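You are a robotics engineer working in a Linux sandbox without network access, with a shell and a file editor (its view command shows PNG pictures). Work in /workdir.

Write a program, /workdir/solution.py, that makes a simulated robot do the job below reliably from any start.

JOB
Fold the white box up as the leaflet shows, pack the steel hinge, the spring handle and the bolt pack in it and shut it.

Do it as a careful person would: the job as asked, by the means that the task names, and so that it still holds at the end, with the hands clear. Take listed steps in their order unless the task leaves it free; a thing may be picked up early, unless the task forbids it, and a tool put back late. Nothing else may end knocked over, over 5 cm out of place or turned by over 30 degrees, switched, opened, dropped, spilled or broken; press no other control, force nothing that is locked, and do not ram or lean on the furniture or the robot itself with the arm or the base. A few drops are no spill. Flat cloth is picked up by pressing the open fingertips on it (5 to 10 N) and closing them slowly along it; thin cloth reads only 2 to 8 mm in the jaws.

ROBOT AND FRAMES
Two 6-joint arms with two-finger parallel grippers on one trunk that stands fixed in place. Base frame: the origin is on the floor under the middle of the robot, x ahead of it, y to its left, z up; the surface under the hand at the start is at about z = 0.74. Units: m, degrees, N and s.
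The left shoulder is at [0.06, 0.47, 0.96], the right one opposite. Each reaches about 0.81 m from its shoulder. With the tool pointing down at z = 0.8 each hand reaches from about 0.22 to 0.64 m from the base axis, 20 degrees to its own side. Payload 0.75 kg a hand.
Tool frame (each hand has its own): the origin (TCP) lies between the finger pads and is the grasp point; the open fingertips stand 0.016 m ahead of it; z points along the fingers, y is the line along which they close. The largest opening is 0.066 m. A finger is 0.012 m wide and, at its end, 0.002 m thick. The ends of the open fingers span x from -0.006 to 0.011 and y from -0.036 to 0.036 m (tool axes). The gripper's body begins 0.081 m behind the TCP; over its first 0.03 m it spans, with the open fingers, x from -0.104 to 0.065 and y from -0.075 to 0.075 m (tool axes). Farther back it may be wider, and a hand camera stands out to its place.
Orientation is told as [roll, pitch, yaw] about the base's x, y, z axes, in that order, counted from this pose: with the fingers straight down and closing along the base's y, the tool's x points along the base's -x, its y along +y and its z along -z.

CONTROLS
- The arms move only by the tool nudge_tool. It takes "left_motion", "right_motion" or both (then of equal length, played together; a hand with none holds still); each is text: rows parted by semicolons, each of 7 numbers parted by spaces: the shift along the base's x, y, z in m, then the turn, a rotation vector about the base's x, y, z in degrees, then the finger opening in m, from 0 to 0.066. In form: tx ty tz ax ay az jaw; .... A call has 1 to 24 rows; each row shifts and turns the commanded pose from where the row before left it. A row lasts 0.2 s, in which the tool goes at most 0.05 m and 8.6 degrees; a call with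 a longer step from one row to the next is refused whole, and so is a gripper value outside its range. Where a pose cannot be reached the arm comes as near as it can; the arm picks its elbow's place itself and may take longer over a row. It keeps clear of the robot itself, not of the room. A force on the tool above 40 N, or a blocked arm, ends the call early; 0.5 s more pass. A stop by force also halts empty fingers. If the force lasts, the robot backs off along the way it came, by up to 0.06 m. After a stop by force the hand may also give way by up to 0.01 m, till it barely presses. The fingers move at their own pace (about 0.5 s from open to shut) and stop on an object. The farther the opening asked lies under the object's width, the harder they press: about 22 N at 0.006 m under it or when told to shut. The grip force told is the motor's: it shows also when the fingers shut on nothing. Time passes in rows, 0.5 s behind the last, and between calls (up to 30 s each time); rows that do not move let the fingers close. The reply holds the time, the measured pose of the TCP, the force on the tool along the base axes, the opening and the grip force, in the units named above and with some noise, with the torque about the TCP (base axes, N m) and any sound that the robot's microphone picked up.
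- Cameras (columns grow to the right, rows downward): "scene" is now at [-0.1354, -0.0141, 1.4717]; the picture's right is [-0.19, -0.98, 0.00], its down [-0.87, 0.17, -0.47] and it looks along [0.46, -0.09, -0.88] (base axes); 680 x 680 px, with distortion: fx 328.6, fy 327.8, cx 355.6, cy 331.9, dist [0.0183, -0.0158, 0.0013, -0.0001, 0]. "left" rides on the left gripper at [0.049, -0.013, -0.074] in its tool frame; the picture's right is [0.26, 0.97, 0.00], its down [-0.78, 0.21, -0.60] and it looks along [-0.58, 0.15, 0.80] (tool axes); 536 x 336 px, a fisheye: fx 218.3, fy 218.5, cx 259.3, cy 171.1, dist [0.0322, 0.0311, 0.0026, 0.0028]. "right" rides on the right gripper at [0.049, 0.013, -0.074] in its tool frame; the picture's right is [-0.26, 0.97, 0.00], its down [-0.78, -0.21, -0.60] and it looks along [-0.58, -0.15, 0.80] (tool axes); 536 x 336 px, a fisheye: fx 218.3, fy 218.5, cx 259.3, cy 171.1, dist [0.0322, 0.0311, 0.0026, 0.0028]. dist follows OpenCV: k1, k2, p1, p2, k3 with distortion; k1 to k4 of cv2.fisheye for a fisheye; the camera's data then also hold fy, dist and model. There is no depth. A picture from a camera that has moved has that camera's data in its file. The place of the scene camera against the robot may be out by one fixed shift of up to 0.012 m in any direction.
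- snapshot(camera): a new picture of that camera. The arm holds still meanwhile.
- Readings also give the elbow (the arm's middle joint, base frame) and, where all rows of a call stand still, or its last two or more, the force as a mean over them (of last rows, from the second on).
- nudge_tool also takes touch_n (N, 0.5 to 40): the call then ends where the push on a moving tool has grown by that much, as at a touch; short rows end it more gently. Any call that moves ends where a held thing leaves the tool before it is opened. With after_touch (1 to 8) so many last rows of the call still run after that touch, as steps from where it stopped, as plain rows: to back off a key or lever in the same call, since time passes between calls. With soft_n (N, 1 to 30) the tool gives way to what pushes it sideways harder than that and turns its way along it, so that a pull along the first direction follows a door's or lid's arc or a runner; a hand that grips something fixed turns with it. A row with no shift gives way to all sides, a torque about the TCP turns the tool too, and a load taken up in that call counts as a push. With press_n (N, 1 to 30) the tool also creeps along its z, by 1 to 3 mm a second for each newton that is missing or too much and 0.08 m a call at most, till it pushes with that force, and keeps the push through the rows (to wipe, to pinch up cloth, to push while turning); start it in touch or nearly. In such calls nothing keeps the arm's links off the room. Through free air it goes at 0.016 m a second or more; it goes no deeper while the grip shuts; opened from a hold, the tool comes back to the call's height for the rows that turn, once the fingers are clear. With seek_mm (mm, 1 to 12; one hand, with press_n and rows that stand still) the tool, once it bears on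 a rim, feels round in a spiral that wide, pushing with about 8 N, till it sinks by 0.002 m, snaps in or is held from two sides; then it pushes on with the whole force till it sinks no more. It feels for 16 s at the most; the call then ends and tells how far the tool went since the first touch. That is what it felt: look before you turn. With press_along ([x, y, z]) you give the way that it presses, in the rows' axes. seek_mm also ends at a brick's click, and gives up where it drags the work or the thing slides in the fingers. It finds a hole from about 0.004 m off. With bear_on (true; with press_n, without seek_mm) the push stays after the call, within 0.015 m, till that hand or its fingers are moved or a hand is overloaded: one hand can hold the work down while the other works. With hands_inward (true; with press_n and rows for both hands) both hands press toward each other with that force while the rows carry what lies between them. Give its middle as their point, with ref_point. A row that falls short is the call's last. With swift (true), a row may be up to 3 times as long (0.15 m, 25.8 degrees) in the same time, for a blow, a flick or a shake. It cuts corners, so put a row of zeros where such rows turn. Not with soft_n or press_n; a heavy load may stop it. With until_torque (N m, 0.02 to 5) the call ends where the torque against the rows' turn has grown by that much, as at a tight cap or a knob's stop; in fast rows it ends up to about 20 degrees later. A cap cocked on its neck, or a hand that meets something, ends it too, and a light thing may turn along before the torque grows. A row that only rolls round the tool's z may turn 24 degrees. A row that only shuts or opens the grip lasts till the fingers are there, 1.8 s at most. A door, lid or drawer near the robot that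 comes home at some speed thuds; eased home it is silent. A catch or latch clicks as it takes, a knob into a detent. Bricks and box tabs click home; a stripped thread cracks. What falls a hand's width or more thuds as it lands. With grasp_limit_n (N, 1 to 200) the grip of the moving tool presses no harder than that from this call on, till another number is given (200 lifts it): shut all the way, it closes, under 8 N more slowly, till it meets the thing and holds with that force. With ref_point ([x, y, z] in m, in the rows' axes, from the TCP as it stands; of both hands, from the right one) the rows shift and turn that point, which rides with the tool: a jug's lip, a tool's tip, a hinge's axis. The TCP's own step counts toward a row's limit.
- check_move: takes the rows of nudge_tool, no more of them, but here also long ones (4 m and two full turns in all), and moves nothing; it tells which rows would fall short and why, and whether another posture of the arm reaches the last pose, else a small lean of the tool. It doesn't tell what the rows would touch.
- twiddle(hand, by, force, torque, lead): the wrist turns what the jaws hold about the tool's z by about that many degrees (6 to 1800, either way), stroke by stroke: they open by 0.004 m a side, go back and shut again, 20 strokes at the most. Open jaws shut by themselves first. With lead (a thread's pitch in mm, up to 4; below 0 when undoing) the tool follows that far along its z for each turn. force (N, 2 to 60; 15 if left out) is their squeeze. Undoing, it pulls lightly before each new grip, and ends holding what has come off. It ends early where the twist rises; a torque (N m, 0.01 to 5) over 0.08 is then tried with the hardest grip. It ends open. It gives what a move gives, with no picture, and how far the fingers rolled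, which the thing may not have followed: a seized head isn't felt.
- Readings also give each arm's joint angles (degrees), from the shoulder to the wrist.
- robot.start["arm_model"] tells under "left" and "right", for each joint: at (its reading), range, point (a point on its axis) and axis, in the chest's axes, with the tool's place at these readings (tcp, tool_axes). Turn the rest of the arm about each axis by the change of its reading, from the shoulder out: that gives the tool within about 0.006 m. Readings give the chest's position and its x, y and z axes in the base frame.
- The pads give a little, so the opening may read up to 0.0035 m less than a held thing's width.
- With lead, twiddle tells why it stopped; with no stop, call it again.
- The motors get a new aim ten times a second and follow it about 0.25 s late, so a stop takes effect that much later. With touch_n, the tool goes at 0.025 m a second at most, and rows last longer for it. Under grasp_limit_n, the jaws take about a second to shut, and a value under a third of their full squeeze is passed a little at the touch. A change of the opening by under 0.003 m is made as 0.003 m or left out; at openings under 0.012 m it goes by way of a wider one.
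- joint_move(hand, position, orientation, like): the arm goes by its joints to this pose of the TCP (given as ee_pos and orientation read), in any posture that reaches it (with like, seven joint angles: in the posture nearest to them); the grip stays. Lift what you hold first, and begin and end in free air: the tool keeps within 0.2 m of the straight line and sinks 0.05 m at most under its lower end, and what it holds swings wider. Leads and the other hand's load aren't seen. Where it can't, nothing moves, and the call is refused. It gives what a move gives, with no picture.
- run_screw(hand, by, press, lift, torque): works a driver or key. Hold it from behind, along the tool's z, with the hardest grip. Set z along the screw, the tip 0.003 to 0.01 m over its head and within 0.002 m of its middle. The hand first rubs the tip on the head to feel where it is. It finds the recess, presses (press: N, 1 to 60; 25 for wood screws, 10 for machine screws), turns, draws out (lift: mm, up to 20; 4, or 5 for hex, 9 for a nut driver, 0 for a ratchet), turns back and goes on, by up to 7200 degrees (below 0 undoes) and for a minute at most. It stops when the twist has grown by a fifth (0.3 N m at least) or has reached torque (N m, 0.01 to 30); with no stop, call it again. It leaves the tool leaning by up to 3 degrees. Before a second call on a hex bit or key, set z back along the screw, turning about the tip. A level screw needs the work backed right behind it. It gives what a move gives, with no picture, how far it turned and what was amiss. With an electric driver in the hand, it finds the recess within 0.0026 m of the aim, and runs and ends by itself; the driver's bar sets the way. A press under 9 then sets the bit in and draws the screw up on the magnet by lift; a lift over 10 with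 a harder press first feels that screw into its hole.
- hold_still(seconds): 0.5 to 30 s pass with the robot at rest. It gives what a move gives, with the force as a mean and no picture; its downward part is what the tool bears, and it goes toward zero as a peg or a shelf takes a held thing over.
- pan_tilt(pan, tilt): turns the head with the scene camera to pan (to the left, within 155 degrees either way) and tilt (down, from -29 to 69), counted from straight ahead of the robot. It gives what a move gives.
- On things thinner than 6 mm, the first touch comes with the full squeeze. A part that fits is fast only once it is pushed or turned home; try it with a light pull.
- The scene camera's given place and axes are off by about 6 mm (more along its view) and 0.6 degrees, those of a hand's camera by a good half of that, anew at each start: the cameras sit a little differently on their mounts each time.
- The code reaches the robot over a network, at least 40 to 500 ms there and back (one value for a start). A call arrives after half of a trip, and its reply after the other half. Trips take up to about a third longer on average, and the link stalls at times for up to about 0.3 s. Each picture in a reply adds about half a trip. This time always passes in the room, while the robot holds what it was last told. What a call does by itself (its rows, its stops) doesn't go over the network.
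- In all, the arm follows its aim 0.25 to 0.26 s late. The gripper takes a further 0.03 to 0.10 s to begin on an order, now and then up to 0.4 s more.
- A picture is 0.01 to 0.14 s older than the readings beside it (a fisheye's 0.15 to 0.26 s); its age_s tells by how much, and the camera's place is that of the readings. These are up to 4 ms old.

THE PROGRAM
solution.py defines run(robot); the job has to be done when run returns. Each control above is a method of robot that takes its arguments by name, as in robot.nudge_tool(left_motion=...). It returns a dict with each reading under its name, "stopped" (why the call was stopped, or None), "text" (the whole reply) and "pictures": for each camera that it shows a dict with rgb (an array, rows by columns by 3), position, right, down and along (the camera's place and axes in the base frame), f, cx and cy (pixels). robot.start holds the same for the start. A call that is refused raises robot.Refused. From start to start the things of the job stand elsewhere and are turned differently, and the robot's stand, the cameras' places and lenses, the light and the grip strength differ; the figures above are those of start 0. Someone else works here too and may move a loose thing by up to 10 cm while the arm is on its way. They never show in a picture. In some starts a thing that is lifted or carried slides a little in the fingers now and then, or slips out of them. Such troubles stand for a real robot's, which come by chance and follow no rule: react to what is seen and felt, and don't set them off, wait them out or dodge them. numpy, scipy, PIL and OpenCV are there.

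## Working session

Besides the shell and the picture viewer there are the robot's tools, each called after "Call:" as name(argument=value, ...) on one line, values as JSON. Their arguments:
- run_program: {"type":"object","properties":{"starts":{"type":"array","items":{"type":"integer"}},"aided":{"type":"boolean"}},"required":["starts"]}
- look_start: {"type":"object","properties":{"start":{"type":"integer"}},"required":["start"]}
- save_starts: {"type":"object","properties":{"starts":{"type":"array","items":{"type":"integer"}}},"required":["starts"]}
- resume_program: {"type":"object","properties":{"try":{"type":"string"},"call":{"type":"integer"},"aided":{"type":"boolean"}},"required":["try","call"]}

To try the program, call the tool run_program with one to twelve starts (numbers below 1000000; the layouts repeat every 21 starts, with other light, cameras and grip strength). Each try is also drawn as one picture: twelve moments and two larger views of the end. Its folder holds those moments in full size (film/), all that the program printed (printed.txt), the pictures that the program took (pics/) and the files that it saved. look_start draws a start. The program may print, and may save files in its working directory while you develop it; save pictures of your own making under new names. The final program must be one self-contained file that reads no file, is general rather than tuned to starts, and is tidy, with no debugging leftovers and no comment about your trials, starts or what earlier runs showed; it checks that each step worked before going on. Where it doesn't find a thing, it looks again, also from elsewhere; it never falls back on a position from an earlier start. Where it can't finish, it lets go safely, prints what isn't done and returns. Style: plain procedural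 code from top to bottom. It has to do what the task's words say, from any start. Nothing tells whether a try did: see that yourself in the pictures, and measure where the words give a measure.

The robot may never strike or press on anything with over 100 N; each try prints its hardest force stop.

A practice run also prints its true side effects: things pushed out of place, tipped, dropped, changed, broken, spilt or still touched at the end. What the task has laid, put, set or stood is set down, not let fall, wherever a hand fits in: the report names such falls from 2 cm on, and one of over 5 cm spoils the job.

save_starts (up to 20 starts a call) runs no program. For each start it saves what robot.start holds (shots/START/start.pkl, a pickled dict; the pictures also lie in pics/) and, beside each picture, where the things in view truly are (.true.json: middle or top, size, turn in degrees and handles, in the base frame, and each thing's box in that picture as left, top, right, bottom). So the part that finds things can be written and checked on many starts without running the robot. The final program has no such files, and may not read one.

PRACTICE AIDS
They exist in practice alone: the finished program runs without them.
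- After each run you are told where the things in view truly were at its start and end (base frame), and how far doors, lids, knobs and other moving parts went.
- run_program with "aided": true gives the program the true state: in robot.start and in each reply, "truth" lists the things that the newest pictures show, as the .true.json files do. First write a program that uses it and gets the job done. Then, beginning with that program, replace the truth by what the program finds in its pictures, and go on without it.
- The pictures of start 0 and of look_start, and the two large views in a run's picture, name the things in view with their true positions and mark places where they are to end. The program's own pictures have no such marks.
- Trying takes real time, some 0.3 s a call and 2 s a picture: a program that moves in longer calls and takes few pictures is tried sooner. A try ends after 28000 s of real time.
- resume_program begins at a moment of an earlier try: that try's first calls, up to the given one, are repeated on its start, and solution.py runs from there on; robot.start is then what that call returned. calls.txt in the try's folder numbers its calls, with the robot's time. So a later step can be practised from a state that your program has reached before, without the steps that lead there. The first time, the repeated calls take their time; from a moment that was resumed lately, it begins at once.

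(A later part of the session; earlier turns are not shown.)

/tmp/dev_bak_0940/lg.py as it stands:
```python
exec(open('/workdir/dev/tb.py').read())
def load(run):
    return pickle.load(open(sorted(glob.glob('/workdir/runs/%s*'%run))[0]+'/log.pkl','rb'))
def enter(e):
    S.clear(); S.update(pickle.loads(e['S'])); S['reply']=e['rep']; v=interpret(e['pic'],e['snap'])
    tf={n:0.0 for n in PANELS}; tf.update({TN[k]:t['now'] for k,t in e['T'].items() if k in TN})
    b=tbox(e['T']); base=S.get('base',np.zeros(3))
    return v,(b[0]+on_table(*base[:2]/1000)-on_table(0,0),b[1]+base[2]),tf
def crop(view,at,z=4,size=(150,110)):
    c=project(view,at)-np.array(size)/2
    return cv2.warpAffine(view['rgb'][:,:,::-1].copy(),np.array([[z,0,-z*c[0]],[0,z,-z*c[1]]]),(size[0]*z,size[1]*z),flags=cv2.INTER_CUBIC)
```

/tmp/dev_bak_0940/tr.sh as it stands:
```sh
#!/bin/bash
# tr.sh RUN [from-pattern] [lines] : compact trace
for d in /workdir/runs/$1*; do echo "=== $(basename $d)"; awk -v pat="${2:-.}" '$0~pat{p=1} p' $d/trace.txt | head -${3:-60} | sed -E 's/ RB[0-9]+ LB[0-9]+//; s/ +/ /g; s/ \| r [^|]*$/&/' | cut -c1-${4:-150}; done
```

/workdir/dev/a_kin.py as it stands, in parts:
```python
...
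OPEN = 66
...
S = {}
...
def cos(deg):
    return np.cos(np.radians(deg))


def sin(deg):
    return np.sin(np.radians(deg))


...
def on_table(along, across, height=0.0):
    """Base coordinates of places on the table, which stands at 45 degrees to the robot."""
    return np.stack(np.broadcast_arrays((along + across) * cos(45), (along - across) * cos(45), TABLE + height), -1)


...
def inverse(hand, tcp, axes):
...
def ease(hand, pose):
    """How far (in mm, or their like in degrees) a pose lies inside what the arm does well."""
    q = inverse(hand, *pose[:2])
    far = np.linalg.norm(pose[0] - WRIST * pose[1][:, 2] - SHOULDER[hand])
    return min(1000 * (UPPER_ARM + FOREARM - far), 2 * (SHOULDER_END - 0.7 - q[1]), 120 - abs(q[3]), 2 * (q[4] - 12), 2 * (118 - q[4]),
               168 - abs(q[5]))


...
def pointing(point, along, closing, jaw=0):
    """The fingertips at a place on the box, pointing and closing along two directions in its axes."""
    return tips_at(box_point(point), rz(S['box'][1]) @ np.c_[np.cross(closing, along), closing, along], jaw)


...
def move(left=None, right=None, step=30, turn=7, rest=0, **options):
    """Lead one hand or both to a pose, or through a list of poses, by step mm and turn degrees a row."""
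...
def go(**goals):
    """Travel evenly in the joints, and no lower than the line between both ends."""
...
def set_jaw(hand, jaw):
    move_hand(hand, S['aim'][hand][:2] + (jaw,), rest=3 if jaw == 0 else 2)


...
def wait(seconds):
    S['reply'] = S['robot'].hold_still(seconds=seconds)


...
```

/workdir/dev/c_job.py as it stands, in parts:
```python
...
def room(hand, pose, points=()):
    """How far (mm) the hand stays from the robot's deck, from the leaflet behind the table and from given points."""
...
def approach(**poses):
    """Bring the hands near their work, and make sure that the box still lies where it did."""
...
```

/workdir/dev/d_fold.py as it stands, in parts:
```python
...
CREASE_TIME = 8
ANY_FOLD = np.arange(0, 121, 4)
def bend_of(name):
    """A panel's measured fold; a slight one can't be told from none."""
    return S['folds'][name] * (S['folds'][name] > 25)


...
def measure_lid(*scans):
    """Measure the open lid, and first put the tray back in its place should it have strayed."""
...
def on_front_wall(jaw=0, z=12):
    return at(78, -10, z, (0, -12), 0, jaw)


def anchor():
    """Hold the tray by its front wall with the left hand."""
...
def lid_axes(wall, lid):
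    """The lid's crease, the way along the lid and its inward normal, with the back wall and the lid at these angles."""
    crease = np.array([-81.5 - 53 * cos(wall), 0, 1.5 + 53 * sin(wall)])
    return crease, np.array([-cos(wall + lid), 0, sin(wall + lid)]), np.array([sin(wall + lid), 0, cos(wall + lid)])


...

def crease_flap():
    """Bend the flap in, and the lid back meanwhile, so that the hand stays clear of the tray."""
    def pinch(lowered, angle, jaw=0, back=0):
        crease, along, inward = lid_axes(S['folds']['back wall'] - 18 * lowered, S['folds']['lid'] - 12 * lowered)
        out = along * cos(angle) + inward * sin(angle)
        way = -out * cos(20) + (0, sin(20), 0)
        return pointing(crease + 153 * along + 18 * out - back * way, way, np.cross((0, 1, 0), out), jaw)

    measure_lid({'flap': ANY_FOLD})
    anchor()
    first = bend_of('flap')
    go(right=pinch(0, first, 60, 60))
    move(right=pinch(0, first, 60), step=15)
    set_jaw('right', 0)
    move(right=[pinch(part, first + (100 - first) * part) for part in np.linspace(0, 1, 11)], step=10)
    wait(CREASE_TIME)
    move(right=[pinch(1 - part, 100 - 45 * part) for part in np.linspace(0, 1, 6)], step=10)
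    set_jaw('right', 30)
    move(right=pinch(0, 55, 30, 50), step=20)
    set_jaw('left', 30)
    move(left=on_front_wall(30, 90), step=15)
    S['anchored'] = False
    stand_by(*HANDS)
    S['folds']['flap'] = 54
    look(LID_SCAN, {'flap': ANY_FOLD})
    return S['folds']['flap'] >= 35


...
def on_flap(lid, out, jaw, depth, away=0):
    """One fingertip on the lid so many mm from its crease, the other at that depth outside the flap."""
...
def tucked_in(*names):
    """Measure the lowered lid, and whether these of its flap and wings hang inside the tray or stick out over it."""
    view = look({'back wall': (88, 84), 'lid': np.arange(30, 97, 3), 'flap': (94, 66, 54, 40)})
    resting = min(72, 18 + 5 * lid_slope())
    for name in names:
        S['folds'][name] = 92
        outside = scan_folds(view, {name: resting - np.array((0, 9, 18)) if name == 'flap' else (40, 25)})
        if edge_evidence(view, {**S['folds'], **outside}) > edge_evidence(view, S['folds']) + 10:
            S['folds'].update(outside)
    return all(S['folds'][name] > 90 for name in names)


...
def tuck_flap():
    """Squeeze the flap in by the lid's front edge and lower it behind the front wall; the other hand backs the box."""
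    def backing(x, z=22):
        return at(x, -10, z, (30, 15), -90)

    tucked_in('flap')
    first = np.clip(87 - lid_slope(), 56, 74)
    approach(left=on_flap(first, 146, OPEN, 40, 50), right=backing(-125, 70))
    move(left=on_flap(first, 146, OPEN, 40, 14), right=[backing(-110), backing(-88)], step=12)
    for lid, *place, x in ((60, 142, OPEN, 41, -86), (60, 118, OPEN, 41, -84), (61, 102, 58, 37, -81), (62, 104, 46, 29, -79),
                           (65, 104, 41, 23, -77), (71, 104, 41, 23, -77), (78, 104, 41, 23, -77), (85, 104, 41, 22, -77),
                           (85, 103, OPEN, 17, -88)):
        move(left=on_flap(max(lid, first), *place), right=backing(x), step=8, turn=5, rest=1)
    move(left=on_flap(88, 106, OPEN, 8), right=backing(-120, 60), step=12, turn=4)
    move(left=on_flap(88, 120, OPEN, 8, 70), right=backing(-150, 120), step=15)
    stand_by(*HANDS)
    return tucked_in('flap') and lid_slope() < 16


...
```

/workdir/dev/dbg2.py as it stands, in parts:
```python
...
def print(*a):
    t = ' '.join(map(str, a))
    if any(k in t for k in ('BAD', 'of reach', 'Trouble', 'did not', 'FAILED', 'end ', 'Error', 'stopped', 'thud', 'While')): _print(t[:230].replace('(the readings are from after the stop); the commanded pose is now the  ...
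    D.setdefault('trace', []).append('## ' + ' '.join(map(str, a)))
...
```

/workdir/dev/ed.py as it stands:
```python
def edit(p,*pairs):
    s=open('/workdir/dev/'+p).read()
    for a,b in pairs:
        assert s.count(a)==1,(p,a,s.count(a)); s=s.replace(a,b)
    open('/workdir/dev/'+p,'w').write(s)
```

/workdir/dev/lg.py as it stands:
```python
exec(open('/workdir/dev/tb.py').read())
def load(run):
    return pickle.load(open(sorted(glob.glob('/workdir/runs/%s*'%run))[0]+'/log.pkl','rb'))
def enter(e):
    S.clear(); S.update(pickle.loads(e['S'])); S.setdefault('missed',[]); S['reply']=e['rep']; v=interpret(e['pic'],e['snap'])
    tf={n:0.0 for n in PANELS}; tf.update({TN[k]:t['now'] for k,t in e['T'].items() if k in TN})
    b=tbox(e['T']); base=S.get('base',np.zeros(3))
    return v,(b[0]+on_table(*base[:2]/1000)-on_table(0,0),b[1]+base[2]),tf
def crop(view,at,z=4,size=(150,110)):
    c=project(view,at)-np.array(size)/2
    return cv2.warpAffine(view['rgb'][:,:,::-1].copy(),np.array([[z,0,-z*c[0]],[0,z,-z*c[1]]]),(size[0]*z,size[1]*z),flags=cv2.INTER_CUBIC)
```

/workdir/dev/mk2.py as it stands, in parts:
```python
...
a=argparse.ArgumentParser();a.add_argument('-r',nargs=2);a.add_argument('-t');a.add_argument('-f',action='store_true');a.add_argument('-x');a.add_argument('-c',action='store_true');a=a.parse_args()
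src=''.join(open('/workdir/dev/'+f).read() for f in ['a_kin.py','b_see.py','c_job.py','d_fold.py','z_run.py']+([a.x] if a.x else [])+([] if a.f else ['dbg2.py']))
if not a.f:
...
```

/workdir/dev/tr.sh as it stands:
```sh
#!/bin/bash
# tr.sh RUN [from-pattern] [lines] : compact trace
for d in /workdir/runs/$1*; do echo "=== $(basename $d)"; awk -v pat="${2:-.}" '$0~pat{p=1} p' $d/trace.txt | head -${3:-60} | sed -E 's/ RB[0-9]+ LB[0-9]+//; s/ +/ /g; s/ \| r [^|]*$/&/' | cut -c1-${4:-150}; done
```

```bash
cd /workdir/dev; python3 - <<'E'
from ed import edit
edit('d_fold.py',
("""        way = -out * cos(20) + (0, sin(20), 0)
        return pointing(crease + 153 * along + 18 * out - back * way, way, np.cross((0, 1, 0), out), jaw)
""","""        return pointing(crease + 153 * along + (18 + back) * out, -out, np.cross((0, 1, 0), out), jaw)
"""),
('''    """Bend the flap in, and the lid back meanwhile, so that the hand stays clear of the tray."""''',
 '''    """Bend the flap in as far as the wrist goes, and the lid back meanwhile, so that the hand stays clear of the tray."""'''),
("""    first = bend_of('flap')
    go(right=pinch(0, first, 60, 60))""","""    first = bend_of('flap')
    last = next((angle for angle in range(136, 100, -4) if ease('right', pinch(1, angle)) > 2), 100)
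    go(right=pinch(0, first, 60, 60))"""),
("""    move(right=[pinch(part, first + (100 - first) * part) for part in np.linspace(0, 1, 11)], step=10)
    wait(CREASE_TIME)
    move(right=[pinch(1 - part, 100 - 45 * part) for part in np.linspace(0, 1, 6)], step=10)
    set_jaw('right', 30)
    move(right=pinch(0, 55, 30, 50), step=20)
""","""    move(right=[pinch(min(1, 1.3 * part), first + (last - first) * part) for part in np.linspace(0, 1, 14)], step=10)
    wait(CREASE_TIME)
    move(right=[pinch(min(1, 1.2 * part) / 2 + 0.5, 72 + (last - 72) * part) for part in np.linspace(1, 0, 7)], step=10)
    set_jaw('right', 30)
    move(right=pinch(0.5, 72, 30, 60), step=20)
"""),
("S['folds']['flap'] = 54","S['folds']['flap'] = 72"),
("    return S['folds']['flap'] >= 35\n","    return S['folds']['flap'] >= 50\n"),
("'flap': (94, 66, 54, 40)}","'flap': (94, 74, 60, 45)}"),
("""    approach(left=on_flap(first, 146, OPEN, 40, 50), right=backing(-125, 70))
    move(left=on_flap(first, 146, OPEN, 40, 14), right=[backing(-110), backing(-88)], step=12)
    for lid, *place, x in ((60, 142, OPEN, 41, -86), (60, 118, OPEN, 41, -84), (61, 102, 58, 37, -81), (62, 104, 46, 29, -79),
                           (65, 104, 41, 23, -77), (71, 104, 41, 23, -77), (78, 104, 41, 23, -77), (85, 104, 41, 22, -77),
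                           (85, 103, OPEN, 17, -88)):
""","""    approach(left=on_flap(first, 130, OPEN, 27, 50), right=backing(-125, 70))
    move(left=on_flap(first, 126, OPEN, 27, 12), right=[backing(-110), backing(-88)], step=12)
    for lid, *place, x in ((60, 122, OPEN, 27, -86), (61, 114, 54, 27, -82), (62, 107, 45, 25, -79), (65, 104, 41, 23, -77),
                           (71, 104, 41, 23, -77), (78, 104, 41, 23, -77), (85, 104, 41, 22, -77), (85, 103, OPEN, 17, -88)):
"""))
E
cat > t36.py <<'E'
exec(open('lg.py').read())
e=[e for e in load('072_start26') if e['step']=='crease_flap'][0]; enter(e)
def pinch(lowered, angle, jaw=0, back=0):
    crease, along, inward = lid_axes(S['folds']['back wall'] - 18 * lowered, S['folds']['lid'] - 12 * lowered)
    out = along * cos(angle) + inward * sin(angle)
    return pointing(crease + 153 * along + (18+back) * out, -out, np.cross((0, 1, 0), out), jaw)
for bw,lid in ((36,8),(44,4),(44,12),(52,12)):
  S['folds'].update({'back wall':bw,'lid':lid})
  for s,n,a in ((275,259,78),(290,272,74),(260,250,84),(310,285,66),(240,280,66),(240,240,90),(315,240,90)):
    S['box']=(on_table(s/1000,n/1000),a)
    last = next((angle for angle in range(136, 100, -4) if ease('right', pinch(1, angle)) > 2), 100)
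    path=[pinch(0,0,60,60),pinch(0,0)]+[pinch(min(1, 1.3 * part), last * part) for part in np.linspace(0, 1, 14)]+[pinch(.5,72),pinch(.5,72,30,60)]
    Q=np.array([inverse('right',*p[:2]) for p in path])
    print(bw,lid,s,n,a,'last',last,'ease',[round(ease('right',p)) for p in path[::3]],'maxstep',np.abs(np.diff(Q[1:-2],axis=0)).max().round(),'room',round(min(room('right',p) for p in path)))
E
python3 t36.py
```

```text
36 8 275 259 78 last 136 ease [60, 49, 59, 90, 81, 21] maxstep 16.0 room 51
36 8 290 272 74 last 136 ease [58, 41, 56, 92, 78, 16] maxstep 18.0 room 51
36 8 260 250 84 last 136 ease [63, 62, 64, 89, 82, 28] maxstep 14.0 room 51
36 8 310 285 66 last 136 ease [41, 21, 51, 93, 75, 7] maxstep 27.0 room 51
36 8 240 280 66 last 136 ease [59, 25, 48, 84, 89, 30] maxstep 25.0 room 47
36 8 240 240 90 last 136 ease [66, 67, 69, 88, 85, 36] maxstep 12.0 room 51
36 8 315 240 90 last 136 ease [65, 69, 77, 90, 62, 12] maxstep 11.0 room 51
44 4 275 259 78 last 136 ease [69, 51, 71, 105, 71, 9] maxstep 16.0 room 58
44 4 290 272 74 last 136 ease [64, 44, 70, 105, 67, 3] maxstep 18.0 room 58
44 4 260 250 84 last 136 ease [70, 62, 75, 104, 75, 16] maxstep 13.0 room 58
44 4 310 285 66 last 128 ease [42, 27, 61, 97, 75, 10] maxstep 22.0 room 78
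44 4 240 280 66 last 136 ease [56, 30, 63, 94, 78, 18] maxstep 23.0 room 52
44 4 240 240 90 last 136 ease [71, 73, 78, 101, 81, 24] maxstep 11.0 room 58
44 4 315 240 90 last 132 ease [71, 74, 85, 90, 63, 7] maxstep 11.0 room 68
44 12 275 259 78 last 128 ease [76, 60, 89, 91, 60, 2] maxstep 12.0 room 78
44 12 290 272 74 last 124 ease [70, 56, 86, 94, 62, 4] maxstep 11.0 room 88
44 12 260 250 84 last 132 ease [83, 69, 93, 89, 58, 3] maxstep 11.0 room 68
44 12 310 285 66 last 120 ease [56, 46, 82, 96, 63, 3] maxstep 10.0 room 97
44 12 240 280 66 last 132 ease [63, 47, 85, 92, 60, 4] maxstep 12.0 room 60
44 12 240 240 90 last 136 ease [83, 77, 95, 89, 59, 6] maxstep 11.0 room 58
44 12 315 240 90 last 120 ease [84, 80, 98, 89, 63, 9] maxstep 9.0 room 97
52 12 275 259 78 last 112 ease [89, 77, 104, 82, 58, 7] maxstep 9.0 room 116
52 12 290 272 74 last 108 ease [86, 75, 102, 84, 61, 9] maxstep 9.0 room 128
52 12 260 250 84 last 116 ease [96, 82, 105, 80, 56, 7] maxstep 8.0 room 110
52 12 310 285 66 last 104 ease [79, 69, 99, 86, 62, 9] maxstep 9.0 room 135
52 12 240 280 66 last 116 ease [80, 68, 97, 83, 58, 8] maxstep 9.0 room 84
52 12 240 240 90 last 124 ease [95, 88, 101, 76, 51, 3] maxstep 8.0 room 93
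52 12 315 240 90 last 108 ease [96, 94, 97, 76, 55, 6] maxstep 8.0 room 132
```

```bash
cd /workdir/dev; python3 - <<'E'
import re
s=open('d_fold.py').read()
a=s.index('def crease_flap'); b=s.index("    set_jaw('left', 30)\n    move(left=on_front_wall(30, 90)")
s=s[:a]+'''def crease_flap():
    """Bend the flap well in, and the lid back meanwhile, so that the hand stays clear of the tray."""
    def pinch(wall, lid, angle, jaw=0, back=0):
        crease, along, inward = lid_axes(wall, lid)
        out = along * cos(angle) + inward * sin(angle)
        return pointing(crease + 153 * along + (18 + back) * out, -out, np.cross((0, 1, 0), out), jaw)

    measure_lid({'flap': ANY_FOLD})
    anchor()
    first, deepest, last = (S['folds']['back wall'], S['folds']['lid'], bend_of('flap')), (23, -6, 131), (23, 9, 72)
    go(right=pinch(*first, 60, 60))
    move(right=pinch(*first, 60), step=15)
    set_jaw('right', 0)
    move(right=[pinch(*shape) for shape in np.linspace(first, deepest, 14)], step=10)
    wait(CREASE_TIME)
    move(right=[pinch(*shape) for shape in np.linspace(deepest, last, 7)], step=10)
    set_jaw('right', 30)
    move(right=pinch(*last, 30, 60), step=20)
'''+s[b:]
open('d_fold.py','w').write(s)
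E
sed -n '/^def crease_flap/,/^# ---/p' d_fold.py; ./mk2.py
```

```text
def crease_flap():
    """Bend the flap well in, and the lid back meanwhile, so that the hand stays clear of the tray."""
    def pinch(wall, lid, angle, jaw=0, back=0):
        crease, along, inward = lid_axes(wall, lid)
        out = along * cos(angle) + inward * sin(angle)
        return pointing(crease + 153 * along + (18 + back) * out, -out, np.cross((0, 1, 0), out), jaw)

    measure_lid({'flap': ANY_FOLD})
    anchor()
    first, deepest, last = (S['folds']['back wall'], S['folds']['lid'], bend_of('flap')), (23, -6, 131), (23, 9, 72)
    go(right=pinch(*first, 60, 60))
    move(right=pinch(*first, 60), step=15)
    set_jaw('right', 0)
    move(right=[pinch(*shape) for shape in np.linspace(first, deepest, 14)], step=10)
    wait(CREASE_TIME)
    move(right=[pinch(*shape) for shape in np.linspace(deepest, last, 7)], step=10)
    set_jaw('right', 30)
    move(right=pinch(*last, 30, 60), step=20)
    set_jaw('left', 30)
    move(left=on_front_wall(30, 90), step=15)
    S['anchored'] = False
    stand_by(*HANDS)
    S['folds']['flap'] = 72
    look(LID_SCAN, {'flap': ANY_FOLD})
    return S['folds']['flap'] >= 50


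# ---------------------------------------------------------------- packing
```

```bash
cd /workdir/dev; ./mk2.py -r 072_start98,072_start120 crease_flap
```

```text
try 072_start98 call 358 737.1
try 072_start120 call 369 810.5
```

Call:
resume_program(try="072_start98", call=358, aided=true)

```text
start 98: the program ran to its end; ended at 1007 s after 133 calls; force stops 0; side effects: none; picture: runs/076_start98/film.png
truly, at the start (base frame, m): white box middle [0.318, -0.22, 0.741], turned 118.0 degrees; steel hinge middle [0.472, 0.09, 0.749], turned -160.0 degrees; white box inside top [0.317, -0.22, 0.743], turned 118.0 degrees; spring handle middle [0.524, 0.011, 0.752], turned -154.0 degrees; bolt pack middle [0.596, -0.173, 0.75], turned -167.0 degrees; white box left side middle [0.371, -0.319, 0.741], turned to -0.0 degrees (shut 90.0, open 0.0); white box left front ear middle [0.466, -0.269, 0.741], turned to -0.0 degrees (shut 90.0, open 0.0); white box left back ear middle [0.276, -0.37, 0.741], turned to 0.0 degrees (shut 90.0, open 0.0); leaflet middle [0.525, -0.53, 0.873], turned -138.0 degrees; white box front wall middle [0.414, -0.169, 0.741], turned to -0.0 degrees (shut 90.0, open 0.0); white box right front ear middle [0.36, -0.069, 0.741], turned to -0.0 degrees (shut 90.0, open 0.0); white box wall top middle [0.44, -0.155, 0.741], turned to -0.0 degrees (shut 90.0, open 0.0); white box back wall middle [0.222, -0.27, 0.741], turned to -0.0 degrees (shut 90.0, open 0.0); white box inner wall middle [0.466, -0.141, 0.741], turned to -0.0 degrees (shut 90.0, open 0.0); white box right side middle [0.265, -0.12, 0.741], turned to -0.0 degrees (shut 90.0, open 0.0); white box left lid wing middle [0.177, -0.411, 0.741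], turned to 0.0 degrees (shut 90.0, open 0.0)
truly, at the end (base frame, m): white box middle [0.4, 0.03, 0.741], turned 169.0 degrees; steel hinge middle [0.438, 0.048, 0.752], turned 78.0 degrees; bolt pack middle [0.375, 0.054, 0.753], turned -101.0 degrees; white box right front ear middle [0.36, 0.118, 0.768], turned to 89.6 degrees (shut 90.0, open 0.0); white box wall top middle [0.416, 0.107, 0.795], turned to 83.7 degrees (shut 90.0, open 0.0); leaflet middle [0.525, -0.53, 0.873], turned -138.0 degrees; white box front wall middle [0.417, 0.11, 0.768], turned to 89.5 degrees (shut 90.0, open 0.0); white box inner wall middle [0.415, 0.103, 0.769], turned to 95.5 degrees (shut 90.0, open 0.0); white box right lid wing middle [0.319, 0.045, 0.774], turned to 87.9 degrees (shut 90.0, open 0.0); white box right side middle [0.315, 0.047, 0.768], turned to 89.2 degrees (shut 90.0, open 0.0); white box lid middle [0.399, 0.026, 0.794], turned to 89.9 degrees (shut 90.0, open 0.0); white box left side middle [0.485, 0.013, 0.768], turned to 89.2 degrees (shut 90.0, open 0.0); white box back wall middle [0.384, -0.05, 0.768], turned to 90.4 degrees (shut 90.0, open 0.0)
truly, parts that move: white box left side turns from 90 (shut) to 0 (open) degrees: -0 at the start, -0 to 137.8 on the way, 89.2 at the end; white box left front ear turns from 90 (shut) to 0 (open) degrees: -0 at the start, -6.5 to 145.1 on the way, 89.6 at the end; white box left back ear turns from 90 (shut) to 0 (open) degrees: 0 at the start, -6.5 to 150.6 on the way, 90 at the end; white box front wall turns from 90 (shut) to 0 (open) degrees: -0 at the start, -0 to 90.6 on the way, 89.5 at the end; white box right front ear turns from 90 (shut) to 0 (open) degrees: -0 at the start, -10.9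 to 138.2 on the way, 89.6 at the end; white box wall top turns from 90 (shut) to 0 (open) degrees: -0 at the start, -0 to 100.9 on the way, 83.7 at the end; white box back wall turns from 90 (shut) to 0 (open) degrees: -0 at the start, -0.8 to 90.5 on the way, 90.4 at the end; white box inner wall turns from 90 (shut) to 0 (open) degrees: -0 at the start, -0 to 100.6 on the way, 95.5 at the end
   !! 401 ['stopped in row 1 (left hand): the held thing left the tool; the commanded pose is now the measured one']
end 491 s304 n262 a79 RS89 LS89 RF90 LF90 RB90 LB90 FW90 WT84 IW96 BW90 LID90 LW87 RW88 FL95 click, click
```

Call:
resume_program(try="072_start120", call=369, aided=true)

```text
start 120: the program ran to its end; ended at 1064 s after 116 calls; force stops 0; side effects: none; picture: runs/077_start120/film.png
truly, at the start (base frame, m): white box middle [0.365, -0.189, 0.741], turned 171.0 degrees; steel hinge middle [0.476, 0.032, 0.749], turned -109.0 degrees; white box inside top [0.365, -0.191, 0.743], turned 171.0 degrees; spring handle middle [0.551, -0.003, 0.752], turned -130.0 degrees; bolt pack middle [0.621, -0.157, 0.75], turned -126.0 degrees; white box left back ear middle [0.461, -0.313, 0.741], turned to 0.0 degrees (shut 90.0, open 0.0); white box back wall middle [0.349, -0.296, 0.741], turned to -0.0 degrees (shut 90.0, open 0.0); white box left lid wing middle [0.434, -0.417, 0.741], turned to 0.0 degrees (shut 90.0, open 0.0); white box lid middle [0.333, -0.398, 0.741], turned to 0.0 degrees (shut 90.0, open 0.0); leaflet middle [0.511, -0.545, 0.873], turned -130.0 degrees; white box left side middle [0.477, -0.207, 0.741], turned to -0.0 degrees (shut 90.0, open 0.0); white box right front ear middle [0.27, -0.066, 0.741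], turned to -0.0 degrees (shut 90.0, open 0.0); white box right back ear middle [0.237, -0.278, 0.741], turned to 0.0 degrees (shut 90.0, open 0.0); white box inner wall middle [0.391, -0.024, 0.741], turned to -0.0 degrees (shut 90.0, open 0.0); white box right lid wing middle [0.231, -0.386, 0.741], turned to 0.0 degrees (shut 90.0, open 0.0); white box lid flap middle [0.318, -0.495, 0.741], turned to 0.0 degrees (shut 90.0, open 0.0)
truly, at the end (base frame, m): white box middle [0.393, 0.015, 0.741], turned 166.0 degrees; steel hinge middle [0.431, 0.033, 0.752], turned -103.0 degrees; white box right front ear middle [0.356, 0.105, 0.768], turned to 89.6 degrees (shut 90.0, open 0.0); white box wall top middle [0.412, 0.091, 0.795], turned to 85.1 degrees (shut 90.0, open 0.0); leaflet middle [0.511, -0.545, 0.873], turned -130.0 degrees; white box front wall middle [0.413, 0.094, 0.768], turned to 89.5 degrees (shut 90.0, open 0.0); white box inner wall middle [0.411, 0.088, 0.769], turned to 94.1 degrees (shut 90.0, open 0.0); white box right lid wing middle [0.313, 0.033, 0.774], turned to 87.9 degrees (shut 90.0, open 0.0); white box right side middle [0.309, 0.035, 0.768], turned to 89.2 degrees (shut 90.0, open 0.0); white box lid middle [0.392, 0.011, 0.794], turned to 89.9 degrees (shut 90.0, open 0.0); white box back wall middle [0.374, -0.064, 0.768], turned to 90.5 degrees (shut 90.0, open 0.0); white box left side middle [0.478, -0.005, 0.768], turned to 89.8 degrees (shut 90.0, open 0.0)
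truly, parts that move: white box left back ear turns from 90 (shut) to 0 (open) degrees: 0 at the start, -5.7 to 149.8 on the way, 90 at the end; white box back wall turns from 90 (shut) to 0 (open) degrees: -0 at the start, -0.7 to 90.5 on the way, 90.5 at the end; white box left lid wing turns from 90 (shut) to 0 (open) degrees: 0 at the start, -0.5 to 113.2 on the way, 88 at the end; white box lid turns from 90 (shut) to 0 (open) degrees: 0 at the start, -0.6 to 89.9 on the way, 89.9 at the end; white box left side turns from 90 (shut) to 0 (open) degrees: -0 at the start, -0 to 137.4 on the way, 89.8 at the end; white box right front ear turns from 90 (shut) to 0 (open) degrees: -0 at the start, -12.3 to 139.2 on the way, 89.6 at the end; white box right back ear turns from 90 (shut) to 0 (open) degrees: 0 at the start, -12.3 to 150.9 on the way, 89.3 at the end; white box inner wall turns from 90 (shut) to 0 (open) degrees: -0 at the start, -0 to 107.4 on the way, 94.1 at the end
end 485 s288 n267 a76 RS89 LS90 RF90 LF90 RB89 LB90 FW90 WT85 IW94 BW90 LID90 LW88 RW88 FL94 click, click
```

```bash
cd /workdir/dev; F='s/RS[0-9]+ //; s/LS[0-9]+ //; s/RF90 //; s/LF90 //; s/LB[0-9]+ //;s/RB[0-9]+ //; s/FW90 WT[0-9]+ IW[0-9]+ //'; for r in 076 077; do ./tr.sh $r '== crease_flap' 12 260 | sed -E "$F"; ./tr.sh $r '== tuck_flap' 24 260 | sed -E "$F; s/\| r .*//"; done
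```

```text
=== 076_start98
## == crease_flap 358
## 359 look s 1,0,-0 BW~40 LID~8 FL~0 | s289 n271 a74 BW39 FL-13
360 s289 n271 a74 BW39 LID11 FL-13 | r -279,-1,206 e -2,-1,-1 F -0,-1,3 j60 L41
361 s289 n271 a74 BW39 LID11 LW61 RW59 FL-13 | r -238,-1,161 e -1,-1,-2 F -3,2,-0 j60 L42
362 s289 n271 a74 BW39 LID11 LW61 RW59 | r -236,-2,161 e 0,-2,-1 F -2,2,-1 j2 L42
364 s289 n271 a74 BW39 LID11 LW61 RW59 FL126 | r -263,-1,74 e -1,-2,-2 F -7,1,3 j2 L-58
366 s290 n270 a73 BW39 LID11 LW61 RW59 FL70 | r -255,-1,121 e 1,-1,0 F 6,-4,0 j2 L-14
367 s290 n270 a73 BW39 LID11 LW61 RW59 FL70 | r -255,-0,120 e 0,-0,-0 F 6,-2,-2 j30 L-13
368 s290 n270 a73 BW39 LID11 LW61 RW59 FL70 | r -241,1,179 e 0,1,0 F -1,1,-3 j30 L-14
369 s290 n270 a73 BW39 LID11 LW61 RW59 FL70 | l 77,-12,13 e -4,-4,3 F 1,0,1 j30 L-1
370 s290 n270 a73 BW39 LID11 LW61 RW59 FL70 | l 77,-11,91 e -1,-1,1 F 0,-0,-4 j30 L-0
371 s290 n270 a73 BW39 LID11 LW61 RW59 FL70 | l 257,177,226 e -1,1,6 F -2,-5,0 j66 L-3 | r -413,-24,242 e 0,0,2 F 3,-2,2 j66 L9
=== 076_start98
## == tuck_flap 468
## 469 look s 3,-1,1 BW~88 LID~63 FL~74 | s295 n271 a77 BW90 LID63 LW87 RW88 FL70
470 s295 n271 a77 BW90 LID63 LW87 RW88 FL70 | l 33,12,174 e -1,2,2 F 6,6,-0 j66 L7 
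472 s296 n270 a77 BW90 LID52 LW87 RW87 FL70 | l 49,10,139 e -2,-0,2 F -7,-6,0 j66 L7 
473 s297 n270 a77 BW90 LID58 LW87 RW87 FL70 | l 54,9,125 e -2,-1,5 F -6,-8,0 j66 L5 
474 s299 n268 a77 BW90 LID59 LW87 RW87 FL80 | l 45,8,114 e 0,-2,3 F -5,-6,-2 j54 L-1 
475 s300 n267 a77 BW90 LID60 LW87 RW87 FL112 | l 37,7,108 e 3,-3,4 F -3,-6,-0 j45 L-6 
476 s301 n267 a77 BW89 LID63 LW87 RW87 FL127 | l 35,5,102 e 3,-5,6 F -2,-5,0 j40 L-9 
477 s302 n267 a77 BW89 LID69 LW87 RW88 FL127 | l 39,4,91 e 3,-5,7 F -1,-5,0 j40 L-15 
478 s303 n267 a77 BW88 LID77 LW87 RW88 FL127 | l 43,4,76 e 4,-5,7 F 2,-3,2 j40 L-21 
479 s303 n267 a77 BW88 LID85 LW87 RW88 FL126 | l 45,4,61 e 5,-5,5 F 2,0,7 j40 L-26 
480 s304 n262 a79 BW88 LID84 LW87 RW88 FL93 | l 49,9,64 e -4,-1,5 F 3,5,2 j66 L-10 
481 s304 n262 a79 BW90 LID84 LW87 RW88 FL95 | l 53,9,62 e -4,-1,5 F 3,5,3 j66 L-5 
482 s304 n262 a79 BW90 LID84 LW87 RW88 FL95 | l 68,10,130 e -1,-0,3 F -0,0,-4 j66 L-5 
483 s304 n262 a79 BW90 LID84 LW87 RW88 FL95 | l 265,160,228 e 1,1,8 F -2,-4,1 j66 L-4 
## 484 look s 2,0,0 BW~88 LID~87 FL~94 | s304 n262 a79 BW90 LID84 LW87 RW88 FL95
## == press_lid 484
485 s304 n262 a79 BW90 LID84 LW87 RW88 FL95 | l 44,0,112 e -0,0,2 F 3,5,1 j0 L-10
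487 s304 n262 a79 BW90 LID89 LW87 RW88 FL95 | l 43,-1,58 e -2,-1,3 F -0,-1,4 j0 L-10
489 s304 n262 a79 BW90 LID90 LW87 RW88 FL95 | l 43,1,121 e -2,1,1 F 1,-1,-4 j0 L-10
490 s304 n262 a79 BW90 LID90 LW87 RW88 FL95 | l 254,151,226 e -1,-0,6 F -2,-4,1 j66 L-4
## 491 look s 1,0,-0 BW~88 LID~90 FL~60 | s304 n262 a79 BW90 LID90 LW87 RW88 FL95
## end 491 s304 n262 a79 BW90 LID90 LW87 RW88 FL95 click, click
=== 077_start120
## == crease_flap 369
## 370 look s 0,-1,1 BW~36 LID~16 FL~0 | s274 n272 a73 BW41 FL-8
371 s274 n272 a73 BW41 LID12 FL-8 | r -268,-1,212 e -1,-0,-2 F 0,-1,3 j60 L38
372 s274 n272 a73 BW41 LID12 LW62 RW60 FL-8 | r -232,1,165 e -2,1,-2 F -3,3,1 j60 L38
373 s274 n272 a73 BW41 LID12 LW62 RW60 | r -230,1,165 e -0,1,-2 F -3,3,1 j2 L38
375 s276 n273 a74 BW41 LID12 LW62 RW60 FL126 | r -263,-1,75 e -1,-1,-2 F -10,3,4 j2 L-58
377 s276 n273 a73 BW41 LID12 LW62 RW60 FL70 | r -253,0,120 e 2,0,-1 F 7,-3,-0 j2 L-14
378 s276 n273 a73 BW41 LID12 LW62 RW60 FL70 | r -254,1,120 e 2,0,-1 F -0,1,-0 j30 L-14
379 s276 n273 a73 BW41 LID12 LW62 RW60 FL70 | r -242,1,178 e -1,1,-1 F -0,-0,-4 j30 L-14
380 s276 n273 a73 BW41 LID12 LW62 RW60 FL70 | l 81,-12,12 e -1,-1,-0 F -1,-1,1 j30 L-0
381 s276 n273 a73 BW41 LID12 LW62 RW60 FL70 | l 76,-11,92 e -1,-1,2 F -1,-1,-4 j30 L-0
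382 s276 n273 a73 BW41 LID12 LW62 RW60 FL70 | l 268,171,226 e 1,0,6 F -2,-4,-0 j66 L-3 | r -404,-22,243 e 1,2,3 F 4,-3,2 j66 L9
=== 077_start120
## == tuck_flap 462
## 463 look s 2,-1,1 BW~88 LID~63 FL~74 | s279 n274 a76 BW90 LID62 LW88 RW87 FL70
464 s279 n274 a76 BW90 LID62 LW88 RW87 FL70 | l 32,8,172 e -2,-2,0 F 6,6,-1 j66 L7 
466 s279 n274 a76 BW90 LID62 LW88 RW87 FL70 | l 50,7,136 e -1,-3,-1 F -8,-8,0 j66 L7 
467 s281 n274 a76 BW90 LID60 LW88 RW87 FL70 | l 53,8,120 e -3,-2,0 F -6,-7,-1 j66 L6 
468 s282 n272 a76 BW90 LID60 LW88 RW87 FL82 | l 44,7,111 e -0,-3,0 F -5,-6,-1 j54 L-1 
469 s284 n272 a76 BW90 LID61 LW88 RW87 FL114 | l 37,4,106 e 3,-6,2 F -3,-5,1 j46 L-5 
470 s286 n272 a76 BW89 LID64 LW88 RW87 FL126 | l 36,2,101 e 3,-8,4 F -0,-4,1 j42 L-9 
471 s286 n272 a76 BW88 LID71 LW88 RW87 FL126 | l 39,2,89 e 3,-8,5 F -1,-5,1 j42 L-15 
472 s286 n271 a76 BW87 LID79 LW88 RW88 FL126 | l 42,2,74 e 3,-8,4 F -0,-3,2 j42 L-21 
473 s287 n272 a76 BW87 LID86 LW88 RW88 FL125 | l 44,2,60 e 4,-8,4 F 3,-0,5 j42 L-27 
474 s289 n268 a76 BW88 LID84 LW88 RW88 FL94 | l 49,5,63 e -5,-5,4 F 3,3,1 j66 L-10 
475 s289 n268 a76 BW90 LID85 LW88 RW88 FL94 | l 52,5,62 e -5,-5,5 F 3,4,3 j66 L-5 
476 s289 n268 a76 BW90 LID85 LW88 RW88 FL94 | l 66,7,129 e -3,-3,2 F -1,-2,-3 j66 L-5 
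477 s289 n268 a76 BW90 LID85 LW88 RW88 FL94 | l 270,160,227 e -1,-1,7 F -2,-5,-0 j66 L-4 
## 478 look s 1,-2,2 BW~88 LID~87 FL~94 | s289 n268 a76 BW90 LID85 LW88 RW88 FL94
## == press_lid 478
479 s289 n268 a76 BW90 LID85 LW88 RW88 FL94 | l 44,-2,114 e -1,-2,4 F 3,4,1 j0 L-10
481 s289 n268 a76 BW90 LID89 LW88 RW88 FL94 | l 42,-3,59 e -3,-3,3 F -1,-0,4 j0 L-10
483 s288 n267 a76 BW90 LID90 LW88 RW88 FL94 | l 43,-4,121 e -2,-4,1 F -1,-0,-4 j0 L-10
484 s288 n267 a76 BW90 LID90 LW88 RW88 FL94 | l 260,156,225 e -1,-2,5 F -3,-4,-0 j66 L-4
## 485 look s 1,-1,1 BW~88 LID~90 FL~60 | s288 n267 a76 BW90 LID90 LW88 RW88 FL94
## end 485 s288 n267 a76 BW90 LID90 LW88 RW88 FL94 click, click
```

```bash
cd /workdir/dev; ./mk2.py; rm -rf /tmp/dev_bak_1235; cp -r /workdir/dev /tmp/dev_bak_1235
```

```text
(no output)
```

Call:
run_program(starts=[76,231,253,275,297,319,344,367,389,411,438,454], aided=true)

```text
start 76: the program ran to its end; ended at 982 s after 506 calls; force stops 1, the hardest at 40 N; side effects: kit box on the floor; kit hinge on the floor; kit handle on the floor; picture: runs/078_start76/film.png
truly, at the start (base frame, m): white box middle [0.306, -0.181, 0.741], turned 146.0 degrees; steel hinge middle [0.471, 0.1, 0.749], turned -127.0 degrees; white box inside top [0.306, -0.183, 0.743], turned 146.0 degrees; spring handle middle [0.54, -0.042, 0.752], turned -137.0 degrees; bolt pack middle [0.58, -0.179, 0.75], turned -117.0 degrees; white box right front ear middle [0.272, -0.029, 0.741], turned to -0.0 degrees (shut 90.0, open 0.0); white box back wall middle [0.246, -0.271, 0.741], turned to -0.0 degrees (shut 90.0, open 0.0); white box front wall middle [0.367, -0.091, 0.741], turned to -0.0 degrees (shut 90.0, open 0.0); white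 box right side middle [0.212, -0.118, 0.741], turned to -0.0 degrees (shut 90.0, open 0.0); white box left side middle [0.4, -0.244, 0.741], turned to -0.0 degrees (shut 90.0, open 0.0); white box inner wall middle [0.4, -0.042, 0.741], turned to -0.0 degrees (shut 90.0, open 0.0); white box wall top middle [0.383, -0.067, 0.741], turned to -0.0 degrees (shut 90.0, open 0.0); white box right back ear middle [0.153, -0.208, 0.741], turned to 0.0 degrees (shut 90.0, open 0.0); white box left back ear middle [0.34, -0.334, 0.741], turned to 0.0 degrees (shut 90.0, open 0.0); white box left front ear middle [0.46, -0.155, 0.741], turned to -0.0 degrees (shut 90.0, open 0.0); white box lid middle [0.189, -0.357, 0.741], turned to 0.0 degrees (shut 90.0, open 0.0)
truly, at the end (base frame, m): bolt pack middle [0.368, 0.042, 0.75], turned -105.0 degrees; leaflet middle [0.678, -0.428, 0.873], turned -141.0 degrees
truly, parts that move: white box right front ear turns from 90 (shut) to 0 (open) degrees: -0 at the start, -9.7 to 137.2 on the way, 89.6 at the end; white box back wall turns from 90 (shut) to 0 (open) degrees: -0 at the start, -0.6 to 42.8 on the way, 16.5 at the end; white box front wall turns from 90 (shut) to 0 (open) degrees: -0 at the start, -0 to 91.2 on the way, 89.5 at the end; white box right side turns from 90 (shut) to 0 (open) degrees: -0 at the start, -4.9 to 139.4 on the way, 88.9 at the end; white box left side turns from 90 (shut) to 0 (open) degrees: -0 at the start, -0 to 138.2 on the way, 90.5 at the end; white box inner wall turns from 90 (shut) to 0 (open) degrees: -0 at the start, -0 to 100.7 on the way, 95.5 at the end; white box wall top turns from 90 (shut) to 0 (open) degrees: -0 at the start, -0 to 104 on the way, 83.7 at the end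; white box right back ear turns from 90 (shut) to 0 (open) degrees: 0 at the start, -9.7 to 150.7 on the way, 89.2 at the end
   !! 277 ['stopped in row 2 (left hand): the held thing left the tool; the commanded pose is now the measured one']
   !! 280 ['stopped in row 2 (left hand): the held thing left the tool; the commanded pose is now the measured one']
It did not yet work to roll_front.
   !! 447 ['heard: thud, thud, thud']
   !! 463 ['stopped in row 16 (right hand): the force on the tool passed its limit at 40 N (the readings are from after the stop); the commanded pose is now the measured on']
Trouble while trying to pack: stopped in row 16 (right hand): the force on the tool passed its limit at 40 N 
Trouble while trying to pack: the box was not found
Trouble while trying to pack: the box was not found
FAILED pack
end 506 s156 n486 a144 RS89 LS90 RF90 LF90 RB89 LB89 FW90 WT84 IW96 BW16 LID8 LW59 RW83 FL71 click, click thud, thud, thud

start 231: the program ran to its end; ended at 1077 s after 448 calls; force stops 0; side effects: none; picture: runs/078_start231/film.png
truly, at the start (base frame, m): white box middle [0.38, -0.182, 0.741], turned 129.0 degrees; steel hinge middle [0.465, 0.036, 0.749], turned -128.0 degrees; white box inside top [0.378, -0.183, 0.743], turned 129.0 degrees; spring handle middle [0.573, 0.006, 0.752], turned -145.0 degrees; bolt pack middle [0.629, -0.087, 0.75], turned -159.0 degrees; white box right front ear middle [0.393, -0.026, 0.741], turned to -0.0 degrees (shut 90.0, open 0.0); white box right side middle [0.309, -0.093, 0.741], turned to -0.0 degrees (shut 90.0, open 0.0); leaflet middle [0.538, -0.493, 0.873], turned -141.0 degrees; white box front wall middle [0.464, -0.114, 0.741], turned to -0.0 degrees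 (shut 90.0, open 0.0); white box wall top middle [0.488, -0.095, 0.741], turned to -0.0 degrees (shut 90.0, open 0.0); white box inner wall middle [0.511, -0.077, 0.741], turned to -0.0 degrees (shut 90.0, open 0.0); white box left back ear middle [0.366, -0.337, 0.741], turned to 0.0 degrees (shut 90.0, open 0.0); white box left side middle [0.45, -0.27, 0.741], turned to -0.0 degrees (shut 90.0, open 0.0); white box right back ear middle [0.225, -0.16, 0.741], turned to 0.0 degrees (shut 90.0, open 0.0); white box left lid wing middle [0.276, -0.396, 0.741], turned to 0.0 degrees (shut 90.0, open 0.0); white box back wall middle [0.295, -0.249, 0.741], turned to -0.0 degrees (shut 90.0, open 0.0)
truly, at the end (base frame, m): white box middle [0.405, 0.029, 0.741], turned 165.0 degrees; steel hinge middle [0.44, 0.043, 0.752], turned -105.0 degrees; spring handle middle [0.393, -0.005, 0.755], turned 165.0 degrees; bolt pack middle [0.382, 0.06, 0.753], turned -105.0 degrees; white box wall top middle [0.424, 0.104, 0.795], turned to 83.9 degrees (shut 90.0, open 0.0); leaflet middle [0.538, -0.493, 0.873], turned -141.0 degrees; white box front wall middle [0.425, 0.108, 0.768], turned to 89.5 degrees (shut 90.0, open 0.0); white box inner wall middle [0.423, 0.101, 0.769], turned to 95.2 degrees (shut 90.0, open 0.0); white box right lid wing middle [0.324, 0.048, 0.774], turned to 87.9 degrees (shut 90.0, open 0.0); white box right side middle [0.321, 0.051, 0.768], turned to 89.2 degrees (shut 90.0, open 0.0); white box lid middle [0.403, 0.024, 0.794], turned to 89.9 degrees (shut 90.0, open 0.0); white box left side middle [0.489, 0.007, 0.768], turned to 89.2 degrees (shut 90.0, open 0.0); white box back wall middle [0.384, -0.05, 0.768], turned to 90.5 degrees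 (shut 90.0, open 0.0)
truly, parts that move: white box right front ear turns from 90 (shut) to 0 (open) degrees: -0 at the start, -6.4 to 137.6 on the way, 89.6 at the end; white box right side turns from 90 (shut) to 0 (open) degrees: -0 at the start, -6.8 to 137.8 on the way, 89.2 at the end; white box front wall turns from 90 (shut) to 0 (open) degrees: -0 at the start, -0 to 90.6 on the way, 89.5 at the end; white box wall top turns from 90 (shut) to 0 (open) degrees: -0 at the start, -0 to 100 on the way, 83.9 at the end; white box inner wall turns from 90 (shut) to 0 (open) degrees: -0 at the start, -0 to 100.4 on the way, 95.2 at the end; white box left back ear turns from 90 (shut) to 0 (open) degrees: 0 at the start, -7.3 to 150.5 on the way, 90 at the end; white box left side turns from 90 (shut) to 0 (open) degrees: -0 at the start, -0 to 138.2 on the way, 89.2 at the end; white box right back ear turns from 90 (shut) to 0 (open) degrees: 0 at the start, -6.4 to 151 on the way, 90 at the end
end 448 s307 n266 a75 RS89 LS89 RF90 LF90 RB90 LB90 FW90 WT84 IW95 BW90 LID90 LW87 RW88 FL95 click, click

start 253: the program ran to its end; ended at 1152 s after 481 calls; force stops 0; side effects: none; picture: runs/078_start253/film.png
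truly, at the start (base frame, m): white box middle [0.393, -0.219, 0.741], turned 132.0 degrees; steel hinge middle [0.417, 0.062, 0.749], turned -133.0 degrees; white box inside top [0.392, -0.22, 0.743], turned 132.0 degrees; spring handle middle [0.554, -0.001, 0.752], turned -154.0 degrees; bolt pack middle [0.638, -0.125, 0.75], turned -98.0 degrees; leaflet middle [0.561, -0.478, 0.873], turned -138.0 degrees; white box left back ear middle [0.388, -0.375, 0.741], turned to 0.0 degrees (shut 90.0, open 0.0); white box left side middle [0.469, -0.304, 0.741], turned to -0.0 degrees (shut 90.0, open 0.0); white box right front ear middle [0.398, -0.063, 0.741], turned to -0.0 degrees (shut 90.0, open 0.0); white box back wall middle [0.313, -0.291, 0.741], turned to -0.0 degrees (shut 90.0, open 0.0); white box left lid wing middle [0.302, -0.438, 0.741], turned to 0.0 degrees (shut 90.0, open 0.0); white box left front ear middle [0.549, -0.232, 0.741], turned to -0.0 degrees (shut 90.0, open 0.0); white box right side middle [0.318, -0.135, 0.741], turned to -0.0 degrees (shut 90.0, open 0.0); white box lid middle [0.236, -0.36, 0.741], turned to 0.0 degrees (shut 90.0, open 0.0); white box front wall middle [0.474, -0.147, 0.741], turned to -0.0 degrees (shut 90.0, open 0.0); white box inner wall middle [0.518, -0.108, 0.741], turned to -0.0 degrees (shut 90.0, open 0.0)
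truly, at the end (base frame, m): steel hinge middle [0.367, 0.049, 0.752], turned 81.0 degrees; bolt pack middle [0.426, 0.046, 0.753], turned -96.0 degrees; white box right front ear middle [0.357, 0.115, 0.768], turned to 89.6 degrees (shut 90.0, open 0.0); white box wall top middle [0.413, 0.104, 0.795], turned to 82.8 degrees (shut 90.0, open 0.0); white box front wall middle [0.413, 0.107, 0.768], turned to 89.5 degrees (shut 90.0, open 0.0); white box inner wall middle [0.412, 0.1, 0.769], turned to 96.4 degrees (shut 90.0, open 0.0); leaflet middle [0.561, -0.478, 0.873], turned -138.0 degrees; white box right lid wing middle [0.316, 0.042, 0.773], turned to 88.0 degrees (shut 90.0, open 0.0); white box right side middle [0.312, 0.044, 0.768], turned to 89.5 degrees (shut 90.0, open 0.0); white box lid middle [0.396, 0.022, 0.794], turned to 90.3 degrees (shut 90.0, open 0.0); white box left side middle [0.482, 0.01, 0.768], turned to 89.3 degrees (shut 90.0, open 0.0); white box back wall middle [0.381, -0.053, 0.768], turned to 90.2 degrees (shut 90.0, open 0.0)
truly, parts that move: white box left back ear turns from 90 (shut) to 0 (open) degrees: 0 at the start, -6 to 149.8 on the way, 90.1 at the end; white box left side turns from 90 (shut) to 0 (open) degrees: -0 at the start, -0 to 137.6 on the way, 89.3 at the end; white box right front ear turns from 90 (shut) to 0 (open) degrees: -0 at the start, -14.4 to 139.8 on the way, 89.6 at the end; white box back wall turns from 90 (shut) to 0 (open) degrees: -0 at the start, -2.2 to 90.5 on the way, 90.2 at the end; white box left lid wing turns from 90 (shut) to 0 (open) degrees: 0 at the start, -0.4 to 111.5 on the way, 87.4 at the end; white box left front ear turns from 90 (shut) to 0 (open) degrees: -0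 at the start, -6.1 to 144.3 on the way, 89.6 at the end; white box right side turns from 90 (shut) to 0 (open) degrees: -0 at the start, -0.4 to 141.6 on the way, 89.5 at the end; white box lid turns from 90 (shut) to 0 (open) degrees: 0 at the start, -1.1 to 90.3 on the way, 90.3 at the end
   !! 361 ['stopped in row 5 (left hand): the held thing left the tool; the commanded pose is now the measured one']
end 481 s300 n262 a79 RS90 LS89 RF90 LF90 RB90 LB90 FW90 WT83 IW96 BW90 LID90 LW87 RW88 FL94 click, click

start 275: the program ran to its end; ended at 1052 s after 467 calls; force stops 0; side effects: none; picture: runs/078_start275/film.png
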